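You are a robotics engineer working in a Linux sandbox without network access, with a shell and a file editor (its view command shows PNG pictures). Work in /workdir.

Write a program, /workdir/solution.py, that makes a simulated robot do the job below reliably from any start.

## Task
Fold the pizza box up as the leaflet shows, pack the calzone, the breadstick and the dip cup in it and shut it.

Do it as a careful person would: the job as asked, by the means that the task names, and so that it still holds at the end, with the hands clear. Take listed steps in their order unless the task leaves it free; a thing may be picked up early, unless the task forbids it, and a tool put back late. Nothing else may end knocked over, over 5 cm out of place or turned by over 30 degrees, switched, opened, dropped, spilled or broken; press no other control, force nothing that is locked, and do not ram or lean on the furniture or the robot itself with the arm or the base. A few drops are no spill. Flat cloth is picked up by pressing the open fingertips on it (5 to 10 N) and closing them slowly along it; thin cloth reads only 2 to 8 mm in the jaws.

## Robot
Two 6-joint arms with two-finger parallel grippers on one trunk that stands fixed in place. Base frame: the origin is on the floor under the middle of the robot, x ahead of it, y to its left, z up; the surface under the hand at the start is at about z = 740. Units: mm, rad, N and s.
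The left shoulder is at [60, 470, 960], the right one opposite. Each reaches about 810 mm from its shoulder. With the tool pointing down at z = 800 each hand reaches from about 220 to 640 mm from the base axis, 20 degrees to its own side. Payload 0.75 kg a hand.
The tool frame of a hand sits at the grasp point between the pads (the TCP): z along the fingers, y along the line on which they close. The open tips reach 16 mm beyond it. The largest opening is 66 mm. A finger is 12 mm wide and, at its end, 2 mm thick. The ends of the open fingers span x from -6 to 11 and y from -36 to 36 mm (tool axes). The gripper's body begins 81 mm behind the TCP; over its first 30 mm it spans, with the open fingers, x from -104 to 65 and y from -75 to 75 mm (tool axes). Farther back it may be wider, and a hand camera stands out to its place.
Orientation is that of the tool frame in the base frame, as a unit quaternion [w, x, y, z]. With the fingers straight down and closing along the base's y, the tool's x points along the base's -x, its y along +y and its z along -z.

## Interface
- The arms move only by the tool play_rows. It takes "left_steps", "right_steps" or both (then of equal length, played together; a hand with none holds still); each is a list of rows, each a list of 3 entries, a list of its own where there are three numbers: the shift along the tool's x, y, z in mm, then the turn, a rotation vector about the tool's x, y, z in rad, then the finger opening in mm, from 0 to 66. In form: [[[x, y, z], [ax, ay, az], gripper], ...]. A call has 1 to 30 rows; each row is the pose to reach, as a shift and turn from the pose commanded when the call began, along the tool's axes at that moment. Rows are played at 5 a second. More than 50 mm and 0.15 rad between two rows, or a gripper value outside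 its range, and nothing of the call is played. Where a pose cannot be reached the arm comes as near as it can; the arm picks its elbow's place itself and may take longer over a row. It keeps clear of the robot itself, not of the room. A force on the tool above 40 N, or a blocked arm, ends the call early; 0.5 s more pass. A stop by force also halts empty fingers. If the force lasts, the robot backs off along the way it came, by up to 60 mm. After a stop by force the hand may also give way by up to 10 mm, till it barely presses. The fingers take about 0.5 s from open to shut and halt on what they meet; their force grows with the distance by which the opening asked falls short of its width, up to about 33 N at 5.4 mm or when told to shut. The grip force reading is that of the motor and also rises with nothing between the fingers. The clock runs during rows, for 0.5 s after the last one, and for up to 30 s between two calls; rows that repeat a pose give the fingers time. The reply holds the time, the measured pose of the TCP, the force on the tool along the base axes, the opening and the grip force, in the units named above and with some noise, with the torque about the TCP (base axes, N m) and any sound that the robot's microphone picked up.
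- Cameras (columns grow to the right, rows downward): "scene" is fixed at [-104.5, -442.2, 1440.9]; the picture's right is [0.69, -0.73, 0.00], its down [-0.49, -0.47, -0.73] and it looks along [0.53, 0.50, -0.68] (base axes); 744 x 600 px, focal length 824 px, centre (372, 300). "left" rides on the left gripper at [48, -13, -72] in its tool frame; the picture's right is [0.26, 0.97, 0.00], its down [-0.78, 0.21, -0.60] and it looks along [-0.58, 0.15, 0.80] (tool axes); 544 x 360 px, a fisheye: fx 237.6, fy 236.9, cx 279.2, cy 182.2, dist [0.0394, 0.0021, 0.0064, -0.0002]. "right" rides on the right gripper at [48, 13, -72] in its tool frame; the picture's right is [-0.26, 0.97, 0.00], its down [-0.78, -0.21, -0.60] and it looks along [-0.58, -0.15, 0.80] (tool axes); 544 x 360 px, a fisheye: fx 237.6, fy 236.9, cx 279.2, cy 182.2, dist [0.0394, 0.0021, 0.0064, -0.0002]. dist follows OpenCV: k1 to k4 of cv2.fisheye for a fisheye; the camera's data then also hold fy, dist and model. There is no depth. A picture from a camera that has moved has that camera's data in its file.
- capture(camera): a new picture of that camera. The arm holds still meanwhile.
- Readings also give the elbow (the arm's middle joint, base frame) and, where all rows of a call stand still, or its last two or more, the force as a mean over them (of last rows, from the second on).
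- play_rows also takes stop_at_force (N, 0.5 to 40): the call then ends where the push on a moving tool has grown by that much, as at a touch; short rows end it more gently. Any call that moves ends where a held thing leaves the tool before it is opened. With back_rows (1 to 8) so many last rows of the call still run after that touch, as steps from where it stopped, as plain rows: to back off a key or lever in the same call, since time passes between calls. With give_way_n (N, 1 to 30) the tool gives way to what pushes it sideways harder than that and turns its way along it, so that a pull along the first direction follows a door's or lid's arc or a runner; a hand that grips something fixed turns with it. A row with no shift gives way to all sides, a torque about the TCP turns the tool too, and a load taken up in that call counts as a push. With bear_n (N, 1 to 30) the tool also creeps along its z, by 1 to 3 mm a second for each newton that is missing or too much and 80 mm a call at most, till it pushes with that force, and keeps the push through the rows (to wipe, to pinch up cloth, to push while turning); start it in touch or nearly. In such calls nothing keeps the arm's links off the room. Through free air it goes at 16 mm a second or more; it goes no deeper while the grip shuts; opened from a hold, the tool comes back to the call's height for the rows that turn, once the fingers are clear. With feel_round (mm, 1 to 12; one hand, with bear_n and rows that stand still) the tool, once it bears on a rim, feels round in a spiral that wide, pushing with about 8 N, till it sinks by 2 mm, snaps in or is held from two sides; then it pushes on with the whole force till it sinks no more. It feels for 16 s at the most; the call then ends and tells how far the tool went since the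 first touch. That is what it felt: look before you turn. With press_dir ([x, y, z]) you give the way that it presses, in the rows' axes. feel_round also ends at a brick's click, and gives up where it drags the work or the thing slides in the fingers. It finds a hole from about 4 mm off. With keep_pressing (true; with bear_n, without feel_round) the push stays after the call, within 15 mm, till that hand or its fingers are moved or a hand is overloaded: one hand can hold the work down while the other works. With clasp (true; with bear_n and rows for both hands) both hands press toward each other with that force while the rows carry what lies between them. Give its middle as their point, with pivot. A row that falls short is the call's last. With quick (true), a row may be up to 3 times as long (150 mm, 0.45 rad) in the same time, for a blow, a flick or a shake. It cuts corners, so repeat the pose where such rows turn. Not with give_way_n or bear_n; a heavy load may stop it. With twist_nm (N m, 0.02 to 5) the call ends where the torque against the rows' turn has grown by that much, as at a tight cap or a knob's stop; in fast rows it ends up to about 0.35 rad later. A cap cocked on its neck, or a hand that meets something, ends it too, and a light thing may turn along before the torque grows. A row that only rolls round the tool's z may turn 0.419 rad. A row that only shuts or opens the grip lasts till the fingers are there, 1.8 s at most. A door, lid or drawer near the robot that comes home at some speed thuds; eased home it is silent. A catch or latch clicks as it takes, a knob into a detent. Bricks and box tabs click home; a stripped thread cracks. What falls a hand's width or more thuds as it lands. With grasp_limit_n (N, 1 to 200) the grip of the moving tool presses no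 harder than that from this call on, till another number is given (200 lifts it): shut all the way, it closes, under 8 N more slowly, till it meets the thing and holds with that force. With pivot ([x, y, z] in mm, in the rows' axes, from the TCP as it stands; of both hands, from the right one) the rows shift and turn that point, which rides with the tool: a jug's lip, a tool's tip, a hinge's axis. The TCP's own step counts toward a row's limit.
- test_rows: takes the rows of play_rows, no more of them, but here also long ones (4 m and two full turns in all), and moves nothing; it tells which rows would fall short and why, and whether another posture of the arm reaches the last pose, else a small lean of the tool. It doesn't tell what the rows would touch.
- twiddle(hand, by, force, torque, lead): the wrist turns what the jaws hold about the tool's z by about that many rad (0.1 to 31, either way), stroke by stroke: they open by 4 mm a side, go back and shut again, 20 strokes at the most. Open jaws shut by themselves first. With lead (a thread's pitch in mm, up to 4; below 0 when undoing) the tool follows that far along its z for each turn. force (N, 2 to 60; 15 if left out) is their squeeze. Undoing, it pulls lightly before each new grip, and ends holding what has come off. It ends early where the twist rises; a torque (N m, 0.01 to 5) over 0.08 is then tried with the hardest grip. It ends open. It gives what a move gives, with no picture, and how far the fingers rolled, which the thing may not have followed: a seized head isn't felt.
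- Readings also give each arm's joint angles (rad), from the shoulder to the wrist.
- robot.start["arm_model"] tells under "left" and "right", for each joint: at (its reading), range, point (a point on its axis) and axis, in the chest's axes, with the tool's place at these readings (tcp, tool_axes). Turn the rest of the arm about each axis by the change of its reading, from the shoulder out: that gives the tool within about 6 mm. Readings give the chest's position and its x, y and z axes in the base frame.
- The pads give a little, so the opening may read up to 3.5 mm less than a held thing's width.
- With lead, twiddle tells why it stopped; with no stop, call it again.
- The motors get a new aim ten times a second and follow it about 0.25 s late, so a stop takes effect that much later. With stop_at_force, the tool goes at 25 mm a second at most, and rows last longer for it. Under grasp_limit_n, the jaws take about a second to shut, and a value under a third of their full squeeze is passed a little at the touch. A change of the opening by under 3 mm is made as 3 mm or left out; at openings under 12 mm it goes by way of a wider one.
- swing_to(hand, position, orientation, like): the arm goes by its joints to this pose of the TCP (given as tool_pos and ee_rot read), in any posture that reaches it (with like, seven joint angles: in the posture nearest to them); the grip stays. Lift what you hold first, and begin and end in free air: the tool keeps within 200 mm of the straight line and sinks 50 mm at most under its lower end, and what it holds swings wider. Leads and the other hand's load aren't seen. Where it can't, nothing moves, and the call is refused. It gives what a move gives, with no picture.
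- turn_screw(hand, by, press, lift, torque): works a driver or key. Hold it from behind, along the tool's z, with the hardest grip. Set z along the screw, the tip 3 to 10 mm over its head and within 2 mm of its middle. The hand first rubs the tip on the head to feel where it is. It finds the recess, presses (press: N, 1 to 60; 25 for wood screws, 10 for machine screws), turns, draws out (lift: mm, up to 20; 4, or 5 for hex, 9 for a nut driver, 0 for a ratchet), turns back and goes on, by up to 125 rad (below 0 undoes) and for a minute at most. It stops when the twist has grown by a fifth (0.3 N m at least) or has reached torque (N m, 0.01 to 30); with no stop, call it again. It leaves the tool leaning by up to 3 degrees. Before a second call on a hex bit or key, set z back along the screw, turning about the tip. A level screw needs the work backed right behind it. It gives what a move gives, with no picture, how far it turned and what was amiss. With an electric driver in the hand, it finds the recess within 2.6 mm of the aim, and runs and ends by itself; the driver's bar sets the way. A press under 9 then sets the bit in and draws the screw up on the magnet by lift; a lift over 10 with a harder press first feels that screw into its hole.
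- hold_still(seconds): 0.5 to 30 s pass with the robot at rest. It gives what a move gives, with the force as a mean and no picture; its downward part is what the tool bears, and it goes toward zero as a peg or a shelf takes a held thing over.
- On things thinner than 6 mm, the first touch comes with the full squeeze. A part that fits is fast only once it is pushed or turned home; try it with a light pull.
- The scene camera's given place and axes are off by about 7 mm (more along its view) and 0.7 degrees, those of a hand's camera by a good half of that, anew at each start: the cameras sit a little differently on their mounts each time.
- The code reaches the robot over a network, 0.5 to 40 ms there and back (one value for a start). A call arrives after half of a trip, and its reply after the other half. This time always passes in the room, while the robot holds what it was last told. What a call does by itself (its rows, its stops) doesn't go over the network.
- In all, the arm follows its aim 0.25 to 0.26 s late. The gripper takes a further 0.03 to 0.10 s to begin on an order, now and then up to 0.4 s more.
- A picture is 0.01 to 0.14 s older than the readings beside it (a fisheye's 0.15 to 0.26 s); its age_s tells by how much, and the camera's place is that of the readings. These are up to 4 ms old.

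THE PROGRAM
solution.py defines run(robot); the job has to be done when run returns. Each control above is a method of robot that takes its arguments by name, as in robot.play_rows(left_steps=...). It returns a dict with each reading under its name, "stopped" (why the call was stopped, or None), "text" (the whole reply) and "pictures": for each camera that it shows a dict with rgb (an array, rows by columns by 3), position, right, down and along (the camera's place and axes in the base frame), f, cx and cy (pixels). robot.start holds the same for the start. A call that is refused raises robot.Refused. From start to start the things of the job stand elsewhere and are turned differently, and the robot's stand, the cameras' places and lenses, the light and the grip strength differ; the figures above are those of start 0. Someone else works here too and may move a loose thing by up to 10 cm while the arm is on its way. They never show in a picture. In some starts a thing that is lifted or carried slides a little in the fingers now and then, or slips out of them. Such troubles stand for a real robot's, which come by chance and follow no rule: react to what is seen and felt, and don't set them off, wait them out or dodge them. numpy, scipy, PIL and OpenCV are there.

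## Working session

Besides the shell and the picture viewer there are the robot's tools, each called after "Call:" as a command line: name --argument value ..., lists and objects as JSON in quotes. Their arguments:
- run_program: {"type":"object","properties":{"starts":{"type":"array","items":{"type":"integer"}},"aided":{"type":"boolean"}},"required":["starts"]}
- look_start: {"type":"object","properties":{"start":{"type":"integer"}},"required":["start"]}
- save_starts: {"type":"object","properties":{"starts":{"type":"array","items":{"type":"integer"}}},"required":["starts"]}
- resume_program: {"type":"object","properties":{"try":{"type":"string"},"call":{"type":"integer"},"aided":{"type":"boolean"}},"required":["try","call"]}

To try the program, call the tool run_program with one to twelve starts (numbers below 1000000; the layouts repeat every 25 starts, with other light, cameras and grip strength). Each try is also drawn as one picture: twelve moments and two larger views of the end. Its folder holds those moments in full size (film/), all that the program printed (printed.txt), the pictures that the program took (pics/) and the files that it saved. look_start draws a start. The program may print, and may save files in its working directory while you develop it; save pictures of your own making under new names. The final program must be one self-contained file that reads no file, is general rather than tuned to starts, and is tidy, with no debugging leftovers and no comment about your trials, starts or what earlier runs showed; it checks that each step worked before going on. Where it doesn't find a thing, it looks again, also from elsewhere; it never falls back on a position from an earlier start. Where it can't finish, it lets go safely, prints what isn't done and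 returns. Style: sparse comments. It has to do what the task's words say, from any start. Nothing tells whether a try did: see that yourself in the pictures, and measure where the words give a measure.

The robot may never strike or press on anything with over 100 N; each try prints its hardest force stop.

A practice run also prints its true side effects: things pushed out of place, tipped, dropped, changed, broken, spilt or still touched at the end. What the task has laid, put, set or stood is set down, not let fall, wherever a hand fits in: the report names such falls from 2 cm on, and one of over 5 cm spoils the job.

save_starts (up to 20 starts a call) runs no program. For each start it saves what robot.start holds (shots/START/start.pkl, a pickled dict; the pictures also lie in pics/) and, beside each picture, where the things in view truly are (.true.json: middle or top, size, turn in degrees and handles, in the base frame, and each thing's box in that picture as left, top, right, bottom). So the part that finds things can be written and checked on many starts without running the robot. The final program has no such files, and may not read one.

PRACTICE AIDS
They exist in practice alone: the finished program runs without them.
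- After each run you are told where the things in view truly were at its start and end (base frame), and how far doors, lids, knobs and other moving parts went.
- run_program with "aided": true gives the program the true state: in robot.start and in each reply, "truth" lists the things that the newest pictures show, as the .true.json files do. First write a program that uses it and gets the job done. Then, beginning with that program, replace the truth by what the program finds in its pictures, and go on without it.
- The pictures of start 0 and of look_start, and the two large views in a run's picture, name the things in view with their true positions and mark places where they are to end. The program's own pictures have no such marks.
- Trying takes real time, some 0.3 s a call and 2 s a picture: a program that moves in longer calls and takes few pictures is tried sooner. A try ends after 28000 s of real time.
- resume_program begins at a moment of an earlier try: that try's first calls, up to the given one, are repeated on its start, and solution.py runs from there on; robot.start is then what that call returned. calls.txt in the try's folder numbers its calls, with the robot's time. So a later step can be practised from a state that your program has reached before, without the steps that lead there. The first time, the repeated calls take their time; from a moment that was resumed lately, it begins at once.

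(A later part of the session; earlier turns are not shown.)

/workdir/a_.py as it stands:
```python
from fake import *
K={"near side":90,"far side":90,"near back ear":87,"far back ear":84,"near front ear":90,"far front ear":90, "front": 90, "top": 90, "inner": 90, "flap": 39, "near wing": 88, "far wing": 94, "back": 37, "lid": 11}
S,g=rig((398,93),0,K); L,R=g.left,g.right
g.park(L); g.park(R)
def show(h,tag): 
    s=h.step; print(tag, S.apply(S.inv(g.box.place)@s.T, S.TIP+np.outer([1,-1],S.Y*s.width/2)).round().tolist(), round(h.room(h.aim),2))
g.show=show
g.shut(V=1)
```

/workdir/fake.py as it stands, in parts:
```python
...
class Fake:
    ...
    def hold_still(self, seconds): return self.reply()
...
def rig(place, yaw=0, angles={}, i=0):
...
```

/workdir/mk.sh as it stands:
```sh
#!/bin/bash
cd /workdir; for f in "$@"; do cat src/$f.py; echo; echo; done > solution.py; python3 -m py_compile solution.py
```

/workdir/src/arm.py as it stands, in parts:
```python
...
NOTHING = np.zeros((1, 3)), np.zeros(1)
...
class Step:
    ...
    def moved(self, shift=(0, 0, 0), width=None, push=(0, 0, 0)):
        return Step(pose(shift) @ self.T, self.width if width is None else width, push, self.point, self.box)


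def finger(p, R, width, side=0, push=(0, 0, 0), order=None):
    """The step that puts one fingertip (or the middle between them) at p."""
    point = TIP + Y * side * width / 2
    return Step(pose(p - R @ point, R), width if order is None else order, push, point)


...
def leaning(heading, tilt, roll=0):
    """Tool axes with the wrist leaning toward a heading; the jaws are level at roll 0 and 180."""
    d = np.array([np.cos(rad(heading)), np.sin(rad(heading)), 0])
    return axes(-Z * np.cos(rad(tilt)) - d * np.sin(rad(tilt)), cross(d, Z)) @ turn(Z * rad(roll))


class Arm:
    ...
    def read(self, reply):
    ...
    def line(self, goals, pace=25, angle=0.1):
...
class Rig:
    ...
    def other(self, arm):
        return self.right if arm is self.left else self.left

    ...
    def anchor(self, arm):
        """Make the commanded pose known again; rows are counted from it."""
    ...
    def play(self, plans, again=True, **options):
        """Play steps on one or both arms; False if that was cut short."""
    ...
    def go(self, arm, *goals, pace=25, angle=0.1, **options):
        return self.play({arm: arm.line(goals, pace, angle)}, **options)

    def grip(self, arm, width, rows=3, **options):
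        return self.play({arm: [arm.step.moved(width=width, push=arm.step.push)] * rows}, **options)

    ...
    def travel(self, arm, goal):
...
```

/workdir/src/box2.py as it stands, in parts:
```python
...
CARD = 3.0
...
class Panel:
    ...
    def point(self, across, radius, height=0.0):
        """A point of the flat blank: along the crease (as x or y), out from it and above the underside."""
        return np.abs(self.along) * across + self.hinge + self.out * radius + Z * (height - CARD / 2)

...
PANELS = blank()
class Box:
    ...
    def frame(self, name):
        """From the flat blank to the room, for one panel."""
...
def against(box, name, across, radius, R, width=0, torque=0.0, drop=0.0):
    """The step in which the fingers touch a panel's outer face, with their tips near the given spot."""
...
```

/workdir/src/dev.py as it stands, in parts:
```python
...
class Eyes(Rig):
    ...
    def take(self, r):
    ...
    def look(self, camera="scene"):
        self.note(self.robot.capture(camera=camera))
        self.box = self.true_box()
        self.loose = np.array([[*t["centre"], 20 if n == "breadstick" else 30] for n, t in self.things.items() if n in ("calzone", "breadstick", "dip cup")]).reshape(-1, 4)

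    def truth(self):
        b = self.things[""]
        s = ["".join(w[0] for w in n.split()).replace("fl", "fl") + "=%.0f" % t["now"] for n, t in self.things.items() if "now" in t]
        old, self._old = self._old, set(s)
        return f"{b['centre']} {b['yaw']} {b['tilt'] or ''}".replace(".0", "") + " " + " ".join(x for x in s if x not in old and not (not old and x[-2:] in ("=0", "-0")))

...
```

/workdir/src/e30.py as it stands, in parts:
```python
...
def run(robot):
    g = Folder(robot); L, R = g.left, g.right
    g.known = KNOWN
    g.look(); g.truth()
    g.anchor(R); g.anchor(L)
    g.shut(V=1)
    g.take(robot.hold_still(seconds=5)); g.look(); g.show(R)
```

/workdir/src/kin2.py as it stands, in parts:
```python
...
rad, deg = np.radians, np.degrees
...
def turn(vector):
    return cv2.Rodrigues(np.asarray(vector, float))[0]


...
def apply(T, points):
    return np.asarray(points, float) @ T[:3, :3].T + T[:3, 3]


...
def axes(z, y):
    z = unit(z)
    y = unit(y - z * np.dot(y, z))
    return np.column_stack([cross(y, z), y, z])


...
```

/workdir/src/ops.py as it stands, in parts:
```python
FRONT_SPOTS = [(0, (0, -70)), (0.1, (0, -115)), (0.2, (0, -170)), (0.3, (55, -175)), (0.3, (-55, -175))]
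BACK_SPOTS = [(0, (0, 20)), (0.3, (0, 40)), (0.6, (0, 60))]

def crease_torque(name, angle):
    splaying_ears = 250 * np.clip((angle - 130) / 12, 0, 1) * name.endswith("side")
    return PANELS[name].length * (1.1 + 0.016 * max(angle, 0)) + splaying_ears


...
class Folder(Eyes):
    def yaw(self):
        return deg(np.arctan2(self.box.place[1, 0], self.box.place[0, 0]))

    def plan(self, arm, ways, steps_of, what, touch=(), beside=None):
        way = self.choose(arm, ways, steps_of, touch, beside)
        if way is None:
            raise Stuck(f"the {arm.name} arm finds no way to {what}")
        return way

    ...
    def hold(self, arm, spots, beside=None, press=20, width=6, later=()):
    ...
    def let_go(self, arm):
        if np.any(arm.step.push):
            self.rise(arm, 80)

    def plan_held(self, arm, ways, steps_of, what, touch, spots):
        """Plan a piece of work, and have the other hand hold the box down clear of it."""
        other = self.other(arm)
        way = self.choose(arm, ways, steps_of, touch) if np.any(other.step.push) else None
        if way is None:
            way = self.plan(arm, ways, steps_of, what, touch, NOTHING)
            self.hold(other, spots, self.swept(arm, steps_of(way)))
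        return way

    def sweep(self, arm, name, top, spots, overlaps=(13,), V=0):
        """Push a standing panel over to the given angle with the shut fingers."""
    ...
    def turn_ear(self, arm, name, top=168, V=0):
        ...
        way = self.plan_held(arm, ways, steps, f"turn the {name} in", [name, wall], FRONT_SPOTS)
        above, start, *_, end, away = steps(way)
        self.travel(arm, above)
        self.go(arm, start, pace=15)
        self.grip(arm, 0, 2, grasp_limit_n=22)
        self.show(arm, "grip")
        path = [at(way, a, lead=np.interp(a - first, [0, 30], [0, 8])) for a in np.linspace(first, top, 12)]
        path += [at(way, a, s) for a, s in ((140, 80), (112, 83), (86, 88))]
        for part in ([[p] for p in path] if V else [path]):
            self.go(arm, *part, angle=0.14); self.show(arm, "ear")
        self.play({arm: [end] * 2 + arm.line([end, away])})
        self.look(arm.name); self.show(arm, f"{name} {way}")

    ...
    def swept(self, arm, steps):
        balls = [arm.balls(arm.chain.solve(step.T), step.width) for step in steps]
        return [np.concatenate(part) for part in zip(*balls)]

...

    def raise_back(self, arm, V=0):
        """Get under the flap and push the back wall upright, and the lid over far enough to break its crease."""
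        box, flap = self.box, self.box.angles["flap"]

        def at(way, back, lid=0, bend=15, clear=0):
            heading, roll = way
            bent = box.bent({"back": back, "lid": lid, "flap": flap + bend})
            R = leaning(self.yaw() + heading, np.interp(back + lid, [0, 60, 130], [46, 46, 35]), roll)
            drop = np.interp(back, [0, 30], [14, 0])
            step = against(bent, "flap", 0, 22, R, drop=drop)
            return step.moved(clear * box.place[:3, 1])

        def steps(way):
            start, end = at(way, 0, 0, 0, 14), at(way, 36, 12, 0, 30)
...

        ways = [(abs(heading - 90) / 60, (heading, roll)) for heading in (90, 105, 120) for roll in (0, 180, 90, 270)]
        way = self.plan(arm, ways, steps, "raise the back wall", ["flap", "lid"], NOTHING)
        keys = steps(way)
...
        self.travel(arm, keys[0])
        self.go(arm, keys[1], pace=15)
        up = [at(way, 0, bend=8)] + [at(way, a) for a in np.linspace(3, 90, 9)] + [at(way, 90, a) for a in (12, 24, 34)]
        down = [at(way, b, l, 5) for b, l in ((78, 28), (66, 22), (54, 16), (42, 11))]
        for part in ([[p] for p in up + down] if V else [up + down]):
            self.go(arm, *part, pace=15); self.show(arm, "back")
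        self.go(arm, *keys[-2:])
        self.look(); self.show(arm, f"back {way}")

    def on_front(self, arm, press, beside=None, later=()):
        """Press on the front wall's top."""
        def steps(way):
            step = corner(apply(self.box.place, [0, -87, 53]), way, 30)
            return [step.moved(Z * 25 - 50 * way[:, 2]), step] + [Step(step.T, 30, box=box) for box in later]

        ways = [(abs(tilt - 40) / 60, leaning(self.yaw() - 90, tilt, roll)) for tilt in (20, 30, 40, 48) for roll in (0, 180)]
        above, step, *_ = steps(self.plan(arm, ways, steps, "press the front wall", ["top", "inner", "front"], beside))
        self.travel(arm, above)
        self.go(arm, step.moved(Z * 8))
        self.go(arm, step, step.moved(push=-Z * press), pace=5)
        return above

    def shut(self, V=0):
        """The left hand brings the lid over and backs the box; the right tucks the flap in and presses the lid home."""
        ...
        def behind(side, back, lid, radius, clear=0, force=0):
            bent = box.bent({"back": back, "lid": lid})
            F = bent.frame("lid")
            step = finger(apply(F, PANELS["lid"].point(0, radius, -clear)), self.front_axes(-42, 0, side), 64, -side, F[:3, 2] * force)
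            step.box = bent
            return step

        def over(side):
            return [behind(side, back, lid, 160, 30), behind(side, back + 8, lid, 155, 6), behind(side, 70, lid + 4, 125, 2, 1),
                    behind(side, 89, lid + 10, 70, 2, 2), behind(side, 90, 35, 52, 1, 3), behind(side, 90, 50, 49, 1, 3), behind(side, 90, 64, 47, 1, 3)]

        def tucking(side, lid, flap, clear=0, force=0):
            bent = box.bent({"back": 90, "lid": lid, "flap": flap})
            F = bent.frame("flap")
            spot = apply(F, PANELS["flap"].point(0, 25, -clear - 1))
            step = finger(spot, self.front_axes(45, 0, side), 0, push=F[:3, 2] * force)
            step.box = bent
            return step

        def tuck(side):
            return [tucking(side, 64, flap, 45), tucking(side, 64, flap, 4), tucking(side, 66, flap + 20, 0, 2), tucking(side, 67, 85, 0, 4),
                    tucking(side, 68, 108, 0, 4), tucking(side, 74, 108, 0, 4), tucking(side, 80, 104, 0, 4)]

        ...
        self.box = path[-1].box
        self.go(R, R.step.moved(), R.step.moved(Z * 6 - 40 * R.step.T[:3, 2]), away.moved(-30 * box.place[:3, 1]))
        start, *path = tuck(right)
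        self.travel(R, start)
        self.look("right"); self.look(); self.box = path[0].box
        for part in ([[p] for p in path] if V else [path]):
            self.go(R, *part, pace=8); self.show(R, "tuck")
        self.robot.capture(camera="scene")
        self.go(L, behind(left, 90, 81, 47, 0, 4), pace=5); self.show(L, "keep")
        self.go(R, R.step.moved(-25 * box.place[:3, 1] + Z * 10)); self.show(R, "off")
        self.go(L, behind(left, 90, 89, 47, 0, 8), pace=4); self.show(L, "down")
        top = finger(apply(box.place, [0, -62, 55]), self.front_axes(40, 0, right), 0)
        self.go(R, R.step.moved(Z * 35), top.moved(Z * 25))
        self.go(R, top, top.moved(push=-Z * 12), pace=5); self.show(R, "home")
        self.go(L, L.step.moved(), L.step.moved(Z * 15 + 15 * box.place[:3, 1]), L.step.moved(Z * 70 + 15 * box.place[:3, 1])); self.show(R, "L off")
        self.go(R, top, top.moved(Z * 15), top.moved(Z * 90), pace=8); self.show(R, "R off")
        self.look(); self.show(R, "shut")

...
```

Call:
resume_program --try "runs/064_start0" --call 365 --aided true

```text
start 0: the program ran to its end; ended at 700 s after 34 calls; force stops 0; side effects: wp box flap is still touched; picture: runs/065_start0/film.png
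truly, at the start (base frame, mm): pizza box middle [416.0, 110.0, 741.0], turned 11.0 degrees; calzone middle [398.0, -261.0, 761.0], turned -55.0 degrees; pizza box inside top [416.0, 111.0, 743.0], turned 11.0 degrees; breadstick middle [474.0, -222.0, 760.0], turned -68.0 degrees; dip cup middle [545.0, -185.0, 762.0], turned -52.0 degrees; pizza box left side middle [306.0, 88.0, 741.0], turned to 0.0 degrees (shut 90.0, open 0.0); pizza box left front ear middle [329.0, -27.0, 741.0], turned to -0.0 degrees (shut 90.0, open 0.0); pizza box front wall middle [439.0, -5.0, 741.0], turned to -0.0 degrees (shut 90.0, open 0.0); pizza box wall top middle [445.0, -34.0, 741.0], turned to -0.0 degrees (shut 90.0, open 0.0); serving board middle [474.0, -222.0, 745.0], turned -62.0 degrees; pizza box left back ear middle [284.0, 202.0, 741.0], turned to 0.0 degrees (shut 90.0, open 0.0); pizza box inner wall middle [450.0, -62.0, 741.0], turned to 0.0 degrees (shut 90.0, open 0.0); pizza box back wall middle [394.0, 225.0, 741.0], turned to -0.0 degrees (shut 90.0, open 0.0); pizza box right side middle [526.0, 132.0, 741.0], turned to 0.0 degrees (shut 90.0, open 0.0); pizza box right front ear middle [549.0, 16.0, 741.0], turned to -0.0 degrees (shut 90.0, open 0.0); pizza box right back ear middle [503.0, 246.0, 741.0], turned to 0.0 degrees (shut 90.0, open 0.0)
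truly, at the end (base frame, mm): pizza box middle [399.0, 91.0, 742.0], turned -2.0 degrees; calzone middle [398.0, -261.0, 761.0], turned -55.0 degrees; pizza box inside top [399.0, 93.0, 743.0], turned -2.0 degrees; breadstick middle [474.0, -222.0, 760.0], turned -68.0 degrees; dip cup middle [545.0, -185.0, 762.0], turned -52.0 degrees; pizza box lid flap middle [397.0, 22.0, 891.0], turned to 15.2 degrees (shut 90.0, open 0.0); pizza box lid middle [400.0, 115.0, 839.0], turned to 64.2 degrees (shut 90.0, open 0.0); pizza box back wall middle [402.0, 185.0, 767.0], turned to 83.3 degrees (shut 90.0, open 0.0); pizza box right back ear middle [460.0, 178.0, 767.0], turned to 89.1 degrees (shut 90.0, open 0.0); pizza box wall top middle [397.0, 2.0, 793.0], turned to 90.2 degrees (shut 90.0, open 0.0); pizza box right lid wing middle [480.0, 99.0, 824.0], turned to 92.6 degrees (shut 90.0, open 0.0); pizza box left lid wing middle [317.0, 104.0, 824.0], turned to 87.9 degrees (shut 90.0, open 0.0); pizza box inner wall middle [397.0, 6.0, 767.0], turned to 89.0 degrees (shut 90.0, open 0.0); pizza box front wall middle [396.0, -1.0, 767.0], turned to 89.4 degrees (shut 90.0, open 0.0); pizza box left front ear middle [339.0, 4.0, 767.0], turned to 89.6 degrees (shut 90.0, open 0.0); pizza box right side middle [486.0, 88.0, 767.0], turned to 89.2 degrees (shut 90.0, open 0.0)
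truly, parts that move: pizza box left side turns from 90 (shut) to 0 (open) degrees: 0 at the start, 0 to 89.5 on the way, 89.5 at the end; pizza box left front ear turns from 90 (shut) to 0 (open) degrees: -0 at the start, -0 to 89.6 on the way, 89.6 at the end; pizza box front wall turns from 90 (shut) to 0 (open) degrees: -0 at the start, -0 to 89.5 on the way, 89.4 at the end; pizza box wall top turns from 90 (shut) to 0 (open) degrees: -0 at the start, -0 to 90.3 on the way, 90.2 at the end; pizza box left back ear turns from 90 (shut) to 0 (open) degrees: 0 at the start, 0 to 90 on the way, 90 at the end; pizza box inner wall turns from 90 (shut) to 0 (open) degrees: 0 at the start, 0 to 89 on the way, 89 at the end; pizza box back wall turns from 90 (shut) to 0 (open) degrees: -0 at the start, -0 to 90.5 on the way, 83.3 at the end; pizza box right side turns from 90 (shut) to 0 (open) degrees: 0 at the start, 0 to 89.2 on the way, 89.2 at the end
over l e [ 1.  1. -0.] F [ 0.  0. -6.] w 64.0 0 [399, 93, 742] -1  rbe=86 l=12 llw=88
over l e [-1. -1.  1.] F [-7.  3.  2.] w 64.0 0 [399, 93, 742] -1  fw=90 rbe=88 bw=69 l=17
over l e [-2. -2.  0.] F [-5.  4.  3.] w 64.0 0 [399, 93, 742] -1  lbe=90 rbe=90 bw=89 l=20
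over l e [-1. -2.  1.] F [-5.  6.  5.] w 64.3 1 [399, 93, 741] -1  bw=90 l=34
over l e [-1. -2.  1.] F [-6.  3.  6.] w 64.3 1 [399, 93, 741] -1  l=48
over l e [-1. -1.  0.] F [-4.  4.  7.] w 64.3 1 [399, 93, 741] -1  l=61
tuck r e [-0. -1. -2.] F [-5. -5.  2.] w 0.0 26 [399, 93, 741] -1  fw=89 l=62
tuck r e [-1. -2. -4.] F [-4. -4.  3.] w 0.0 25 [399, 96, 741] -1  lf=46 l=68
tuck r e [-0. -1. -1.] F [ -6. -11.   4.] w 0.0 26 [399, 96, 741] -1  lf=62 rbe=89 bw=85 l=74
tuck r e [ 2. -1.  2.] F [ -7. -12.   5.] w 0.0 26 [402, 98, 742] -1  lf=82 l=73
tuck r e [3. 1. 5.] F [ 1. -4.  4.] w 0.0 26 [402, 100, 741] -1  lf=62 bw=86 l=82 rlw=93
tuck r e [3. 1. 6.] F [ 2. -5.  5.] w 0.0 26 [402, 101, 741] -1  lf=50 bw=87 l=87
keep l e [ 2.  8. -4.] F [-4.  6.  5.] w 64.3 1 [401, 101, 741] -1  lf=41 l=88
off r e [1. 1. 0.] F [ 7.  6. -6.] w 0.0 26 [398, 95, 741] -2  lf=33 rbe=90 bw=88 l=87
down l e [-1.  1. -1.] F [-6.  3. 11.] w 65.1 3 [399, 91, 741] -2  lf=20 bw=89 l=89
home r e [-1.  1.  0.] F [ 4.  4. 14.] w 0.0 26 [399, 91, 741] -2  lf=-0 l=90
L off r e [-1.  1. -0.] F [ 3.  3. 14.] w 0.0 26 [399, 91, 741] -2  lf=-2
R off r e [-3.  1.  1.] F [ 0.  1. -5.] w 0.0 26 [399, 91, 742] -2  lf=15 rbe=89 bw=84 l=65
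shut r e [-3.  1.  1.] F [ 0.  1. -5.] w 0.0 26 [399, 91, 742] -2  
 r e [-2.  2.  3.] F [ 2.  2. -4.] w 0.0 26 [399, 91, 742] -2  bw=83 l=64
```

```bash
cd /workdir && ls runs/065_start0/pics runs/065_start0/film | tr '\n' ' '; python3 - <<'E'
from PIL import Image
import glob
fs=sorted(glob.glob('runs/065_start0/film/*.png'))
ims=[Image.open(f).convert('RGB') for f in fs]
print(ims[0].size)
W=Image.new('RGB',(400*4,330*3))
for j,i in enumerate(ims):
    s=i.width/744
    W.paste(i.crop((int(160*s),int(80*s),int(560*s),int(410*s))).resize((400,330),Image.LANCZOS),((j%4)*400,(j//4)*330))
W.point(lambda v:int(255*(v/255)**0.75)).save('v/a.png')
E
```

```text
runs/065_start0/film: 00_602s.png 01_634s.png 02_634s.png 03_650s.png 04_674s.png 05_674s.png 06_681s.png 07_681s.png 08_694s.png 09_700s.png 10_700s.png 11_700s.png  runs/065_start0/pics: 429_scene.json 429_scene.png 444_right.json 444_right.png 445_scene.json 445_scene.png 452_scene.json 452_scene.png 460_scene.json 460_scene.png 462_scene.json 462_scene.png (640, 400)
```

View /workdir/v/a.png

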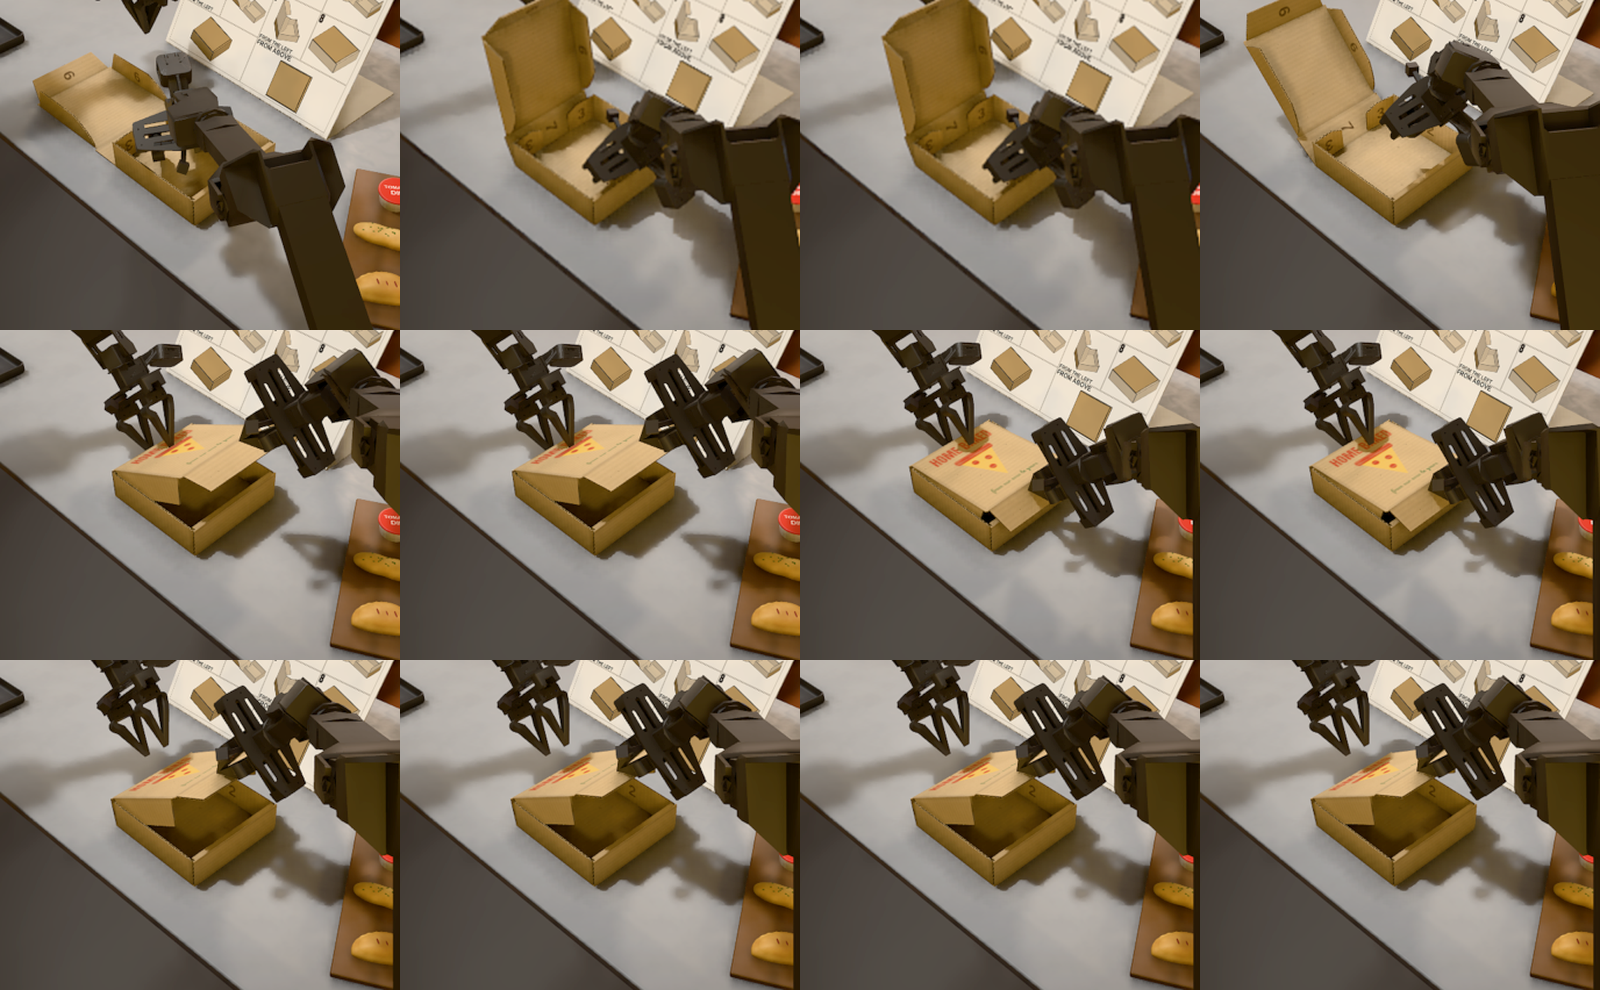

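```bash
cd /workdir && python3 - <<'E'
s=open('src/ops.py').read()
a=s.index("        def over(side):"); b=s.index("        def tucking(")
s=s[:a]+'''        def backing(side, lid, force=3, shove=0):
            step = behind(side, 90, lid, 47 / np.sin(rad(lid)) + 1.5 / np.tan(rad(lid)), 0, force)
            step.push = step.push - shove * box.place[:3, 1]
            return step

        def over(side):
            return [behind(side, back, lid, 160, 30), behind(side, back + 8, lid, 155, 6), behind(side, 70, lid + 4, 125, 2, 1),
                    behind(side, 89, lid + 10, 75, 2, 2), behind(side, 90, 35, 58, 1, 3), behind(side, 90, 50, 54, 1, 3), backing(side, 62)]

'''+s[b:]
s=s.replace('''            return [tucking(side, 64, flap, 45), tucking(side, 64, flap, 4), tucking(side, 66, flap + 20, 0, 2), tucking(side, 67, 85, 0, 4),
                    tucking(side, 68, 108, 0, 4), tucking(side, 74, 108, 0, 4), tucking(side, 80, 104, 0, 4)]''',
'''            return [tucking(side, 60, flap, 45), tucking(side, 60, flap, 4), tucking(side, 63, flap + 20, 0, 2), tucking(side, 64, 85, 0, 4),
                    tucking(side, 64, 118, 0, 5), tucking(side, 72, 116, 0, 5), tucking(side, 79, 112, 0, 5)]''')
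s=s.replace('PANELS["flap"].point(0, 25, -clear - 1)','PANELS["flap"].point(0, 27, -clear - 1)')
s=s.replace('''        for part in ([[p] for p in path] if V else [path]):
            self.go(R, *part, pace=8); self.show(R, "tuck")''','''        for i, part in enumerate([[p] for p in path] if V else [path]):
            self.play({R: R.line(part, 8), L: L.line([backing(left, 62, 2, min(5, 2 * i))])}); self.show(R, "tuck")''')
s=s.replace('self.go(L, behind(left, 90, 81, 47, 0, 4), pace=5)','self.go(L, backing(left, 80, 4, 4), pace=5)').replace('self.go(L, behind(left, 90, 89, 47, 0, 8), pace=4)','self.go(L, backing(left, 89, 8), pace=4)')
s=s.replace("top.moved(Z * 90), pace=8)","top.moved(Z * 130), pace=8)")
open('src/ops.py','w').write(s)
E
./mk.sh kin2 arm box2 dev ops e30 && python3 a_.py | sed -n 5,14p
```

```text
over [[-0.0, 99.0, 47.0], [0.0, 52.0, 89.0]] 0.48
over [[-0.0, 92.0, 37.0], [0.0, 45.0, 79.0]] 0.47
tuck [[0.0, -86.0, 142.0], [0.0, -86.0, 142.0]] 0.49
tuck [[0.0, -87.0, 119.0], [0.0, -87.0, 119.0]] 0.46
tuck [[0.0, -80.0, 107.0], [0.0, -80.0, 107.0]] 0.44
tuck [[0.0, -66.0, 102.0], [0.0, -66.0, 102.0]] 0.44
tuck [[0.0, -72.0, 79.0], [0.0, -72.0, 79.0]] 0.41
tuck [[0.0, -76.0, 59.0], [0.0, -76.0, 59.0]] 0.39
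keep [[-0.0, 92.0, 20.0], [0.0, 45.0, 63.0]] 0.45
off [[0.0, -101.0, 69.0], [0.0, -101.0, 69.0]] 0.41
```

Call:
resume_program --try "runs/064_start0" --call 365 --aided true

```text
start 0: the program ran to its end; ended at 706 s after 35 calls; force stops 0; side effects: wp box flap is still touched; picture: runs/066_start0/film.png
truly, at the start (base frame, mm): pizza box middle [416.0, 110.0, 741.0], turned 11.0 degrees; calzone middle [398.0, -261.0, 761.0], turned -55.0 degrees; pizza box inside top [416.0, 111.0, 743.0], turned 11.0 degrees; breadstick middle [474.0, -222.0, 760.0], turned -68.0 degrees; dip cup middle [545.0, -185.0, 762.0], turned -52.0 degrees; pizza box left side middle [306.0, 88.0, 741.0], turned to 0.0 degrees (shut 90.0, open 0.0); pizza box left front ear middle [329.0, -27.0, 741.0], turned to -0.0 degrees (shut 90.0, open 0.0); pizza box front wall middle [439.0, -5.0, 741.0], turned to -0.0 degrees (shut 90.0, open 0.0); pizza box wall top middle [445.0, -34.0, 741.0], turned to -0.0 degrees (shut 90.0, open 0.0); serving board middle [474.0, -222.0, 745.0], turned -62.0 degrees; pizza box left back ear middle [284.0, 202.0, 741.0], turned to 0.0 degrees (shut 90.0, open 0.0); pizza box inner wall middle [450.0, -62.0, 741.0], turned to 0.0 degrees (shut 90.0, open 0.0); pizza box back wall middle [394.0, 225.0, 741.0], turned to -0.0 degrees (shut 90.0, open 0.0); pizza box right side middle [526.0, 132.0, 741.0], turned to 0.0 degrees (shut 90.0, open 0.0); pizza box right front ear middle [549.0, 16.0, 741.0], turned to -0.0 degrees (shut 90.0, open 0.0); pizza box right back ear middle [503.0, 246.0, 741.0], turned to 0.0 degrees (shut 90.0, open 0.0)
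truly, at the end (base frame, mm): pizza box middle [402.0, 76.0, 742.0], turned 3.0 degrees; calzone middle [398.0, -261.0, 761.0], turned -55.0 degrees; pizza box inside top [402.0, 77.0, 743.0], turned 3.0 degrees; breadstick middle [474.0, -222.0, 760.0], turned -68.0 degrees; dip cup middle [545.0, -185.0, 762.0], turned -52.0 degrees; pizza box lid flap middle [404.0, 38.0, 924.0], turned to 16.3 degrees (shut 90.0, open 0.0); pizza box lid middle [400.0, 117.0, 853.0], turned to 57.3 degrees (shut 90.0, open 0.0); pizza box back wall middle [397.0, 173.0, 767.0], turned to 77.4 degrees (shut 90.0, open 0.0); pizza box right back ear middle [456.0, 167.0, 767.0], turned to 88.7 degrees (shut 90.0, open 0.0); pizza box right lid wing middle [482.0, 105.0, 841.0], turned to 92.4 degrees (shut 90.0, open 0.0); pizza box left back ear middle [340.0, 162.0, 767.0], turned to 88.7 degrees (shut 90.0, open 0.0); pizza box left lid wing middle [318.0, 97.0, 841.0], turned to 87.9 degrees (shut 90.0, open 0.0); pizza box wall top middle [406.0, -13.0, 793.0], turned to 90.2 degrees (shut 90.0, open 0.0); pizza box right side middle [489.0, 80.0, 767.0], turned to 89.2 degrees (shut 90.0, open 0.0); pizza box left side middle [315.0, 72.0, 767.0], turned to 89.5 degrees (shut 90.0, open 0.0); pizza box inner wall middle [406.0, -9.0, 767.0], turned to 89.0 degrees (shut 90.0, open 0.0)
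truly, parts that move: pizza box left side turns from 90 (shut) to 0 (open) degrees: 0 at the start, 0 to 89.5 on the way, 89.5 at the end; pizza box left front ear turns from 90 (shut) to 0 (open) degrees: -0 at the start, -0 to 89.6 on the way, 89.6 at the end; pizza box front wall turns from 90 (shut) to 0 (open) degrees: -0 at the start, -0 to 89.5 on the way, 89.5 at the end; pizza box wall top turns from 90 (shut) to 0 (open) degrees: -0 at the start, -0 to 90.3 on the way, 90.2 at the end; pizza box left back ear turns from 90 (shut) to 0 (open) degrees: 0 at the start, 0 to 90 on the way, 88.7 at the end; pizza box inner wall turns from 90 (shut) to 0 (open) degrees: 0 at the start, 0 to 89 on the way, 89 at the end; pizza box back wall turns from 90 (shut) to 0 (open) degrees: -0 at the start, -0 to 90.5 on the way, 77.4 at the end; pizza box right side turns from 90 (shut) to 0 (open) degrees: 0 at the start, 0 to 89.2 on the way, 89.2 at the end
over l e [ 1.  2. -0.] F [ 1.  1. -5.] w 64.0 0 [399, 92, 741] -1  fw=90 l=12 rlw=94 llw=88
over l e [-0. -1.  1.] F [-6.  3.  2.] w 64.0 0 [399, 92, 742] -1  bw=69 l=17
over l e [-1. -2. -0.] F [-5.  5.  3.] w 64.0 0 [399, 92, 742] -1  lbe=90 rbe=90 bw=89 l=20
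over l e [-1. -3.  1.] F [-6.  4.  6.] w 64.0 1 [399, 92, 741] -1  bw=90 l=33
over l e [-1. -2. -0.] F [-5.  5.  6.] w 64.3 0 [399, 92, 741] -1  l=48
over l e [-1. -0. -0.] F [-6.  5.  6.] w 64.3 1 [399, 92, 741] -1  l=60
tuck r e [ 1. -0. -0.] F [0. 0. 3.] w 0.0 26 [399, 91, 741] -1  fw=89 l=61
tuck r e [-1. -1. -2.] F [-1. -4.  3.] w 0.0 26 [399, 90, 741] -1  lf=44 l=66
tuck r e [-1.  0. -0.] F [-6. -8.  4.] w 0.0 26 [399, 90, 741] -1  lf=42 l=72
tuck r e [ 8. -4.  5.] F [ -8. -16.   6.] w 0.0 26 [406, 91, 743] 1 1 lf=39 lbe=89 rbe=89 bw=86 l=77
tuck r e [ 9. -2.  7.] F [ 1. -7.  6.] w 0.0 26 [407, 92, 748] 1 4 bw=87 l=85 rlw=93
tuck r e [-8. 10.  9.] F [-0. -1.  4.] w 0.0 26 [401, 83, 741] 2  lf=36 lbe=90 rbe=90 bw=90 l=84
keep l e [-8. -9. -1.] F [-4.  2.  4.] w 64.0 0 [401, 81, 741] 2  
off r e [0. 1. 2.] F [ 8.  8. -6.] w 0.0 26 [402, 76, 742] 3  rlw=92
down l e [-6. -5. -1.] F [-4.  1. 13.] w 65.1 4 [402, 77, 741] 3  lf=30 l=88
home r e [-1.  1. -0.] F [ 0.  2. 13.] w 0.0 26 [402, 77, 741] 3  lf=0 bw=89 l=90
L off r e [-1.  1. -0.] F [-0.  1. 15.] w 0.0 26 [402, 77, 741] 3  lf=-0 fw=90
R off r e [-1.  1. -0.] F [ 2.  1. -6.] w 0.0 25 [402, 76, 742] 3  lf=16 lbe=89 rbe=89 bw=78 l=58
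shut r e [-1.  1. -0.] F [ 2.  1. -6.] w 0.0 25 [402, 76, 742] 3  
 r e [-0.  1.  3.] F [ 2.  2. -4.] w 0.0 26 [402, 76, 742] 3  bw=77 l=57
```

```bash
cd /workdir
python3 - <<'E'
s=open('src/ops.py').read()
a=s.index("    def raise_back("); b=s.index("    def on_front(")
s=s[:a]+'''    def raise_back(self, arm, V=0):
        """Wedge the fingers under the flap and push the back wall upright, and the lid far enough to break its crease."""
        box, flap = self.box, self.box.angles["flap"]

        def at(way, back, lid=0, force=0, clear=0):
            heading, side = way
            bent = box.bent({"back": back, "lid": lid})
            F = bent.frame("lid")
            out = np.interp(back, [0, 25, 50], [4, 4, -14]) + clear
            height = np.interp(back, [0, 25, 50], [5, 1, -1 - clear])
            spot = apply(F, PANELS["lid"].point(0, PANELS["lid"].span + out, height))
            step = finger(spot, leaning(self.yaw() + heading, 46, 90 * side), 0, push=-F[:3, 1] * force)
            step.box = bent
            return step

        def steps(way):
            start, end = at(way, 0, 0, 0, 32), at(way, 37, 11, 0, 30)
            return [start.moved(Z * 60), start, at(way, 0), at(way, 45), at(way, 90), at(way, 90, 32), end, end.moved(Z * 50)]

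        ways = [(abs(heading - 90) / 60, (heading, side)) for heading in (90, 105, 120) for side in (1, -1)]
        way = self.plan(arm, ways, steps, "raise the back wall", ["flap", "lid"], NOTHING)
        keys = steps(way)
        self.hold(self.other(arm), [(0, (0, -25)), (0.2, (0, -10))], self.swept(arm, keys), later=[keys[5].box])
        self.travel(arm, keys[0])
        self.go(arm, keys[1], pace=15)
        up = [at(way, a, 0, f) for a, f in ((0, 5), (4, 5), (10, 5), (18, 4), (28, 3), (40, 1), (52, 0), (65, 0), (78, 0), (90, 0))]
        up += [at(way, 90, a) for a in (12, 24, 36)]
        down = [at(way, b, l) for b, l in ((78, 28), (66, 22), (54, 16))]
        for part in ([[p] for p in up + down] if V else [up + down]):
            self.go(arm, *part, pace=15); self.show(arm, "back")
        self.go(arm, *keys[-2:])
        self.look(); self.show(arm, f"back {way}")

'''+s[b:]
s=s.replace('''    return PANELS[name].length * (1.1 + 0.016 * max(angle, 0)) + splaying_ears''','''    if not name.endswith("side"):
        return PANELS[name].length * 1.1
    return PANELS[name].length * (1.1 + 0.016 * max(angle, 0)) + splaying_ears''')
open('src/ops.py','w').write(s)
E
cat > src/e31.py <<'E'
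KNOWN = {"near side":90,"far side":90,"near back ear":87,"far back ear":84,"near front ear":90,"far front ear":90, "front": 90, "top": 90, "inner": 90, "flap": 39, "near wing": 88, "far wing": 94}
def run(robot):
    g = Folder(robot); L, R = g.left, g.right
    g.known = KNOWN
    g.look(); g.truth()
    g.anchor(R); g.anchor(L)
    g.sweep(L, "flap", 118, [(0, 0)], (12,), V=1)
    g.raise_back(L, V=1)
    g.let_go(R)
    g.shut(V=1)
    g.take(robot.hold_still(seconds=5)); g.look(); g.show(R)
E
sed -i 's/g.anchor(R); g.anchor(L)$/g.anchor(R); g.anchor(L); g.rise(R, 80); g.hold(R, [(0, (0, -25))])/' src/e31.py
./mk.sh kin2 arm box2 dev ops e31 && cat > a_.py <<'E'
from fake import *
K={"near side":90,"far side":90,"near back ear":87,"far back ear":84,"near front ear":90,"far front ear":90, "front": 90, "top": 90, "inner": 90, "flap": 39, "near wing": 88, "far wing": 94}
S,g=rig((398,93),0,K); L,R=g.left,g.right
g.sweep(L, "flap", 118, [(0, 0)], (12,)); g.box=g.box.bent({"flap":58})
g.raise_back(L); g.box=g.box.bent({"back":37,"lid":11}); g.let_go(R)
g.shut()
E
time python3 a_.py
```

```text
flap (0, 12) [ 0.  0. -1.]
back (90, -1)
real	0m0.751s
user	0m0.814s
sys	0m0.070s
```

Call:
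resume_program --try "runs/063_start0" --call 335 --aided true

```text
start 0: the program crashed; ended at 689 s after 58 calls; force stops 3, the hardest at 44 N; side effects: wp box roll is still touched; picture: runs/067_start0/film.png
truly, at the start (base frame, mm): pizza box middle [416.0, 110.0, 741.0], turned 11.0 degrees; calzone middle [398.0, -261.0, 761.0], turned -55.0 degrees; pizza box inside top [416.0, 111.0, 743.0], turned 11.0 degrees; breadstick middle [474.0, -222.0, 760.0], turned -68.0 degrees; dip cup middle [545.0, -185.0, 762.0], turned -52.0 degrees; pizza box left side middle [306.0, 88.0, 741.0], turned to 0.0 degrees (shut 90.0, open 0.0); pizza box left front ear middle [329.0, -27.0, 741.0], turned to -0.0 degrees (shut 90.0, open 0.0); pizza box front wall middle [439.0, -5.0, 741.0], turned to -0.0 degrees (shut 90.0, open 0.0); pizza box wall top middle [445.0, -34.0, 741.0], turned to -0.0 degrees (shut 90.0, open 0.0); serving board middle [474.0, -222.0, 745.0], turned -62.0 degrees; pizza box left back ear middle [284.0, 202.0, 741.0], turned to 0.0 degrees (shut 90.0, open 0.0); pizza box inner wall middle [450.0, -62.0, 741.0], turned to 0.0 degrees (shut 90.0, open 0.0); pizza box back wall middle [394.0, 225.0, 741.0], turned to -0.0 degrees (shut 90.0, open 0.0); pizza box right side middle [526.0, 132.0, 741.0], turned to 0.0 degrees (shut 90.0, open 0.0); pizza box right front ear middle [549.0, 16.0, 741.0], turned to -0.0 degrees (shut 90.0, open 0.0); pizza box right back ear middle [503.0, 246.0, 741.0], turned to 0.0 degrees (shut 90.0, open 0.0)
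truly, at the end (base frame, mm): pizza box middle [399.0, 91.0, 742.0], turned -1.0 degrees; calzone middle [398.0, -261.0, 761.0], turned -55.0 degrees; pizza box inside top [399.0, 92.0, 743.0], turned -1.0 degrees; breadstick middle [474.0, -222.0, 760.0], turned -68.0 degrees; dip cup middle [545.0, -185.0, 762.0], turned -52.0 degrees; pizza box wall top middle [397.0, 2.0, 793.0], turned to 90.2 degrees (shut 90.0, open 0.0); pizza box front wall middle [397.0, -1.0, 767.0], turned to 89.4 degrees (shut 90.0, open 0.0); pizza box inner wall middle [397.0, 6.0, 767.0], turned to 89.0 degrees (shut 90.0, open 0.0); pizza box right front ear middle [455.0, 1.0, 767.0], turned to 89.6 degrees (shut 90.0, open 0.0); pizza box lid flap middle [404.0, 403.0, 816.0], turned to 58.6 degrees (shut 90.0, open 0.0); pizza box right side middle [485.0, 89.0, 767.0], turned to 89.2 degrees (shut 90.0, open 0.0); pizza box left side middle [312.0, 92.0, 767.0], turned to 89.5 degrees (shut 90.0, open 0.0); pizza box lid middle [402.0, 316.0, 768.0], turned to 17.9 degrees (shut 90.0, open 0.0); pizza box right lid wing middle [483.0, 311.0, 788.0], turned to 94.0 degrees (shut 90.0, open 0.0); pizza box left lid wing middle [320.0, 314.0, 788.0], turned to 87.8 degrees (shut 90.0, open 0.0); pizza box left back ear middle [342.0, 181.0, 767.0], turned to 86.8 degrees (shut 90.0, open 0.0)
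truly, parts that move: pizza box left side turns from 90 (shut) to 0 (open) degrees: 0 at the start, 0 to 89.5 on the way, 89.5 at the end; pizza box left front ear turns from 90 (shut) to 0 (open) degrees: -0 at the start, -0 to -0 on the way, -0 at the end; pizza box front wall turns from 90 (shut) to 0 (open) degrees: -0 at the start, -0 to 89.5 on the way, 89.4 at the end; pizza box wall top turns from 90 (shut) to 0 (open) degrees: -0 at the start, -0 to 90.3 on the way, 90.2 at the end; pizza box left back ear turns from 90 (shut) to 0 (open) degrees: 0 at the start, 0 to 86.8 on the way, 86.8 at the end; pizza box inner wall turns from 90 (shut) to 0 (open) degrees: 0 at the start, 0 to 89 on the way, 89 at the end; pizza box back wall turns from 90 (shut) to 0 (open) degrees: -0 at the start, -0 to 16.3 on the way, 0 at the end; pizza box right side turns from 90 (shut) to 0 (open) degrees: 0 at the start, 0 to 89.2 on the way, 89.2 at the end
-5.] w 0.0 0 [399, 93, 741] -1  lf=62
sw l e [-1. -2. -0.] F [-2.  3. -5.] w 0.0 0 [399, 93, 741] -1  lf=81 llw=88
sw l e [-1. -3. -0.] F [-2.  3. -4.] w 0.0 0 [399, 93, 741] -1  l=1 lf=102
sw l e [-0.  0. -1.] F [-4.  5.  3.] w 0.0 0 [399, 93, 741] -1  lf=119
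flap (0, 12) [ 0.  0. -1.] l e [-0.  0. -1.] F [-4.  5.  3.] w 0.0 0 [399, 93, 741] -1  
end l e [0. 1. 0.] F [-0.  0. -6.] w 0.0 0 [399, 93, 741] -1  l=-0 lf=59 rfe=90
hold r e [-2.  0. -2.] F [ 3.  6. 21.] w 7.0 0 [399, 93, 741] -1  
back l e [-2.  1. -1.] F [ 5.  8. -6.] w 0.0 0 [399, 93, 741] -1  lf=67
back l e [-2.  1. -2.] F [ 5.  8. -7.] w 0.0 0 [399, 93, 741] -1  l=3
back l e [-2.  1. -2.] F [ 5.  7. -6.] w 0.0 0 [399, 93, 741] -1  l=7
back l e [-1. -0. -2.] F [ 5.  6. -6.] w 0.0 0 [399, 93, 741] -1  l=11
back l e [-1.  1. -1.] F [ 6.  3. -5.] w 0.0 0 [399, 93, 741] -1  l=16
back l e [ 0.  2. -1.] F [-1.  3. -6.] w 0.0 0 [399, 93, 741] -1  l=32 lf=59
back l e [ 1.  3. -0.] F [ 2.  2. -4.] w 0.0 0 [399, 93, 741] -1  l=46
back l e [ 1.  2. -0.] F [ 1.  1. -5.] w 0.0 0 [399, 93, 741] -1  l=56
back l e [1. 1. 2.] F [ 1.  1. -4.] w 0.0 0 [399, 93, 741] -1  bw=16 l=66 lf=60
back l e [-1.  0.  1.] F [-7.  3.  1.] w 0.0 0 [399, 93, 741] -1  bw=0
back l e [0. 0. 1.] F [-7.  5.  0.] w 0.0 0 [399, 93, 741] -1  l=18
back l e [-0. -0.  1.] F [-6.  4. -0.] w 0.0 0 [399, 93, 741] -1  
back l e [0. 0. 1.] F [-7.  6.  0.] w 0.0 0 [399, 93, 741] -1  
back l e [-1. -1.  2.] F [ 8. -5. -3.] w 0.0 0 [399, 93, 741] -1  
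back l e [-1. -1.  1.] F [ 8. -2. -3.] w 0.0 0 [399, 93, 741] -1  
back l e [-1. -1.  0.] F [ 0. -1.  3.] w 0.0 0 [399, 93, 741] -1  lf=59
back (90, -1) l e [-1.  0.  0.] F [ 2.  0. -6.] w 0.0 0 [399, 93, 741] -1  
STOP row 16 (left hand): the force on the tool passed its limit at 44 N (t
STOP row 2 (left hand): the force on the tool passed its limit at 44 N (th
STOP row 2 (left hand): the force on the tool passed its limit at 42 N (th
Traceback (most recent call last):
  File "solution.py", line 1062, in run
    g.shut(V=1)
    ~~~~~~^^^^^
  File "solution.py", line 1006, in shut
    self.travel(L, start)
    ~~~~~~~~~~~^^^^^^^^^^
  File "solution.py", line 408, in travel
    raise Stuck(f"the {arm.name} arm is held up on its way")
<run_path>.Stuck: the left arm is held up on its way
```

```bash
cd /workdir
python3 - <<'E'
s=open('src/ops.py').read()
a=s.index("    def raise_back("); b=s.index("    def on_front(")
s=s[:a]+'''    def lift_lid(self, arm, V=0):
        """Lift the lid by a wing, close to the back wall so that the wall's crease is the one that gives."""
        box = self.box

        def at(way, back, width=0):
            lean, sign = way
            bent = box.bent({"back": back, "near wing": 90})
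            spot = apply(bent.frame("near wing"), PANELS["near wing"].point(207, 24, CARD / 2))
            step = finger(spot, box.place[:3, :3] @ turn(X * rad(back - lean)) @ axes(-Z, sign * X), width)
            step.box = bent
            return step

        def steps(way):
            start, end = at(way, box.angles["back"], 22), at(way, 22, 22)
            return [start.moved(Z * 55), start, at(way, 55), end, end.moved(-55 * end.T[:3, 2])]

        ways = [(abs(lean - 25) / 50, (lean, sign)) for lean in (15, 25, 35) for sign in (1, -1)]
        way = self.plan_held(arm, ways, steps, "lift the lid", ["near wing"], FLOOR_SPOTS)
        above, start, _, end, away = steps(way)
        self.travel(arm, above)
        self.go(arm, start, pace=15)
        self.grip(arm, 0, 2, grasp_limit_n=25)
        path = [at(way, a) for a in (10, 20, 30, 42, 55, 42, 30, 22)]
        for part in ([[p] for p in path] if V else [path]):
            self.go(arm, *part, pace=12); self.show(arm, "lid")
        self.play({arm: [end] * 2 + arm.line([end, away])})
        self.look(); self.show(arm, f"lid {way}")

    def raise_back(self, arm, V=0):
        """From behind, push the back wall upright and the lid over far enough to break its crease."""
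        box, first = self.box, self.box.angles["back"]

        def at(way, back, lid=0, clear=0):
            heading, side = way
            bent = box.bent({"back": back, "lid": lid})
            step = against(bent, "lid", 0, 152, leaning(self.yaw() + heading, 46, 90 * side))
            return step.moved(clear * box.place[:3, 1])

        def steps(way):
            start, end = at(way, first, 0, 35), at(way, 37, 11, 35)
            return [start.moved(Z * 70), start, at(way, first), at(way, 55), at(way, 90), at(way, 90, 32), end, end.moved(Z * 70)]

        ways = [(abs(heading - 90) / 60, (heading, side)) for heading in (90, 105, 120) for side in (1, -1)]
        way = self.plan_held(arm, ways, steps, "raise the back wall", ["flap", "lid"], FLOOR_SPOTS, [box.bent({"back": 90, "lid": 32})])
        keys = steps(way)
        self.travel(arm, keys[0])
        self.go(arm, keys[1], pace=15)
        path = [at(way, a) for a in np.linspace(first, 90, 7)] + [at(way, 90, a) for a in (12, 24, 36)]
        path += [at(way, b, l) for b, l in ((78, 28), (66, 22), (54, 16), (42, 11))]
        for part in ([[p] for p in path] if V else [path]):
            self.go(arm, *part, pace=15); self.show(arm, "back")
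        self.go(arm, *keys[-2:])
        self.look(); self.show(arm, f"back {way}")

'''+s[b:]
s=s.replace("def plan_held(self, arm, ways, steps_of, what, touch, spots):","def plan_held(self, arm, ways, steps_of, what, touch, spots, later=()):")
s=s.replace("self.hold(other, spots, self.swept(arm, steps_of(way)))","self.hold(other, spots, self.swept(arm, steps_of(way)), later=later)")
s=s.replace("BACK_SPOTS =","FLOOR_SPOTS = [(0, (0, -25)), (0.2, (0, -10))]\nBACK_SPOTS =",1)
open('src/ops.py','w').write(s)
E
sed -i 's/    g.raise_back(L, V=1)/    g.lift_lid(L, V=1); g.raise_back(L, V=1)/; s/(12,), V=1)/(12,))/' src/e31.py
./mk.sh kin2 arm box2 dev ops e31 && cat > a_.py <<'E'
from fake import *
K={"near side":90,"far side":90,"near back ear":87,"far back ear":84,"near front ear":90,"far front ear":90, "front": 90, "top": 90, "inner": 90, "flap": 39, "near wing": 88, "far wing": 94}
S,g=rig((398,93),0,K); L,R=g.left,g.right
g.hold(R, [(0, (0, -25))])
g.sweep(L, "flap", 118, [(0, 0)], (12,)); g.box=g.box.bent({"flap":58})
g.lift_lid(L);g.box=g.box.bent({"back":22})
g.raise_back(L); g.box=g.box.bent({"back":37,"lid":11}); g.let_go(R)
g.shut()
E
time python3 a_.py
```

```text
flap (0, 12) [ 0.  0. -1.]
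lid (25, 1)
back (90, -1)
real	0m0.789s
user	0m0.839s
sys	0m0.084s
```

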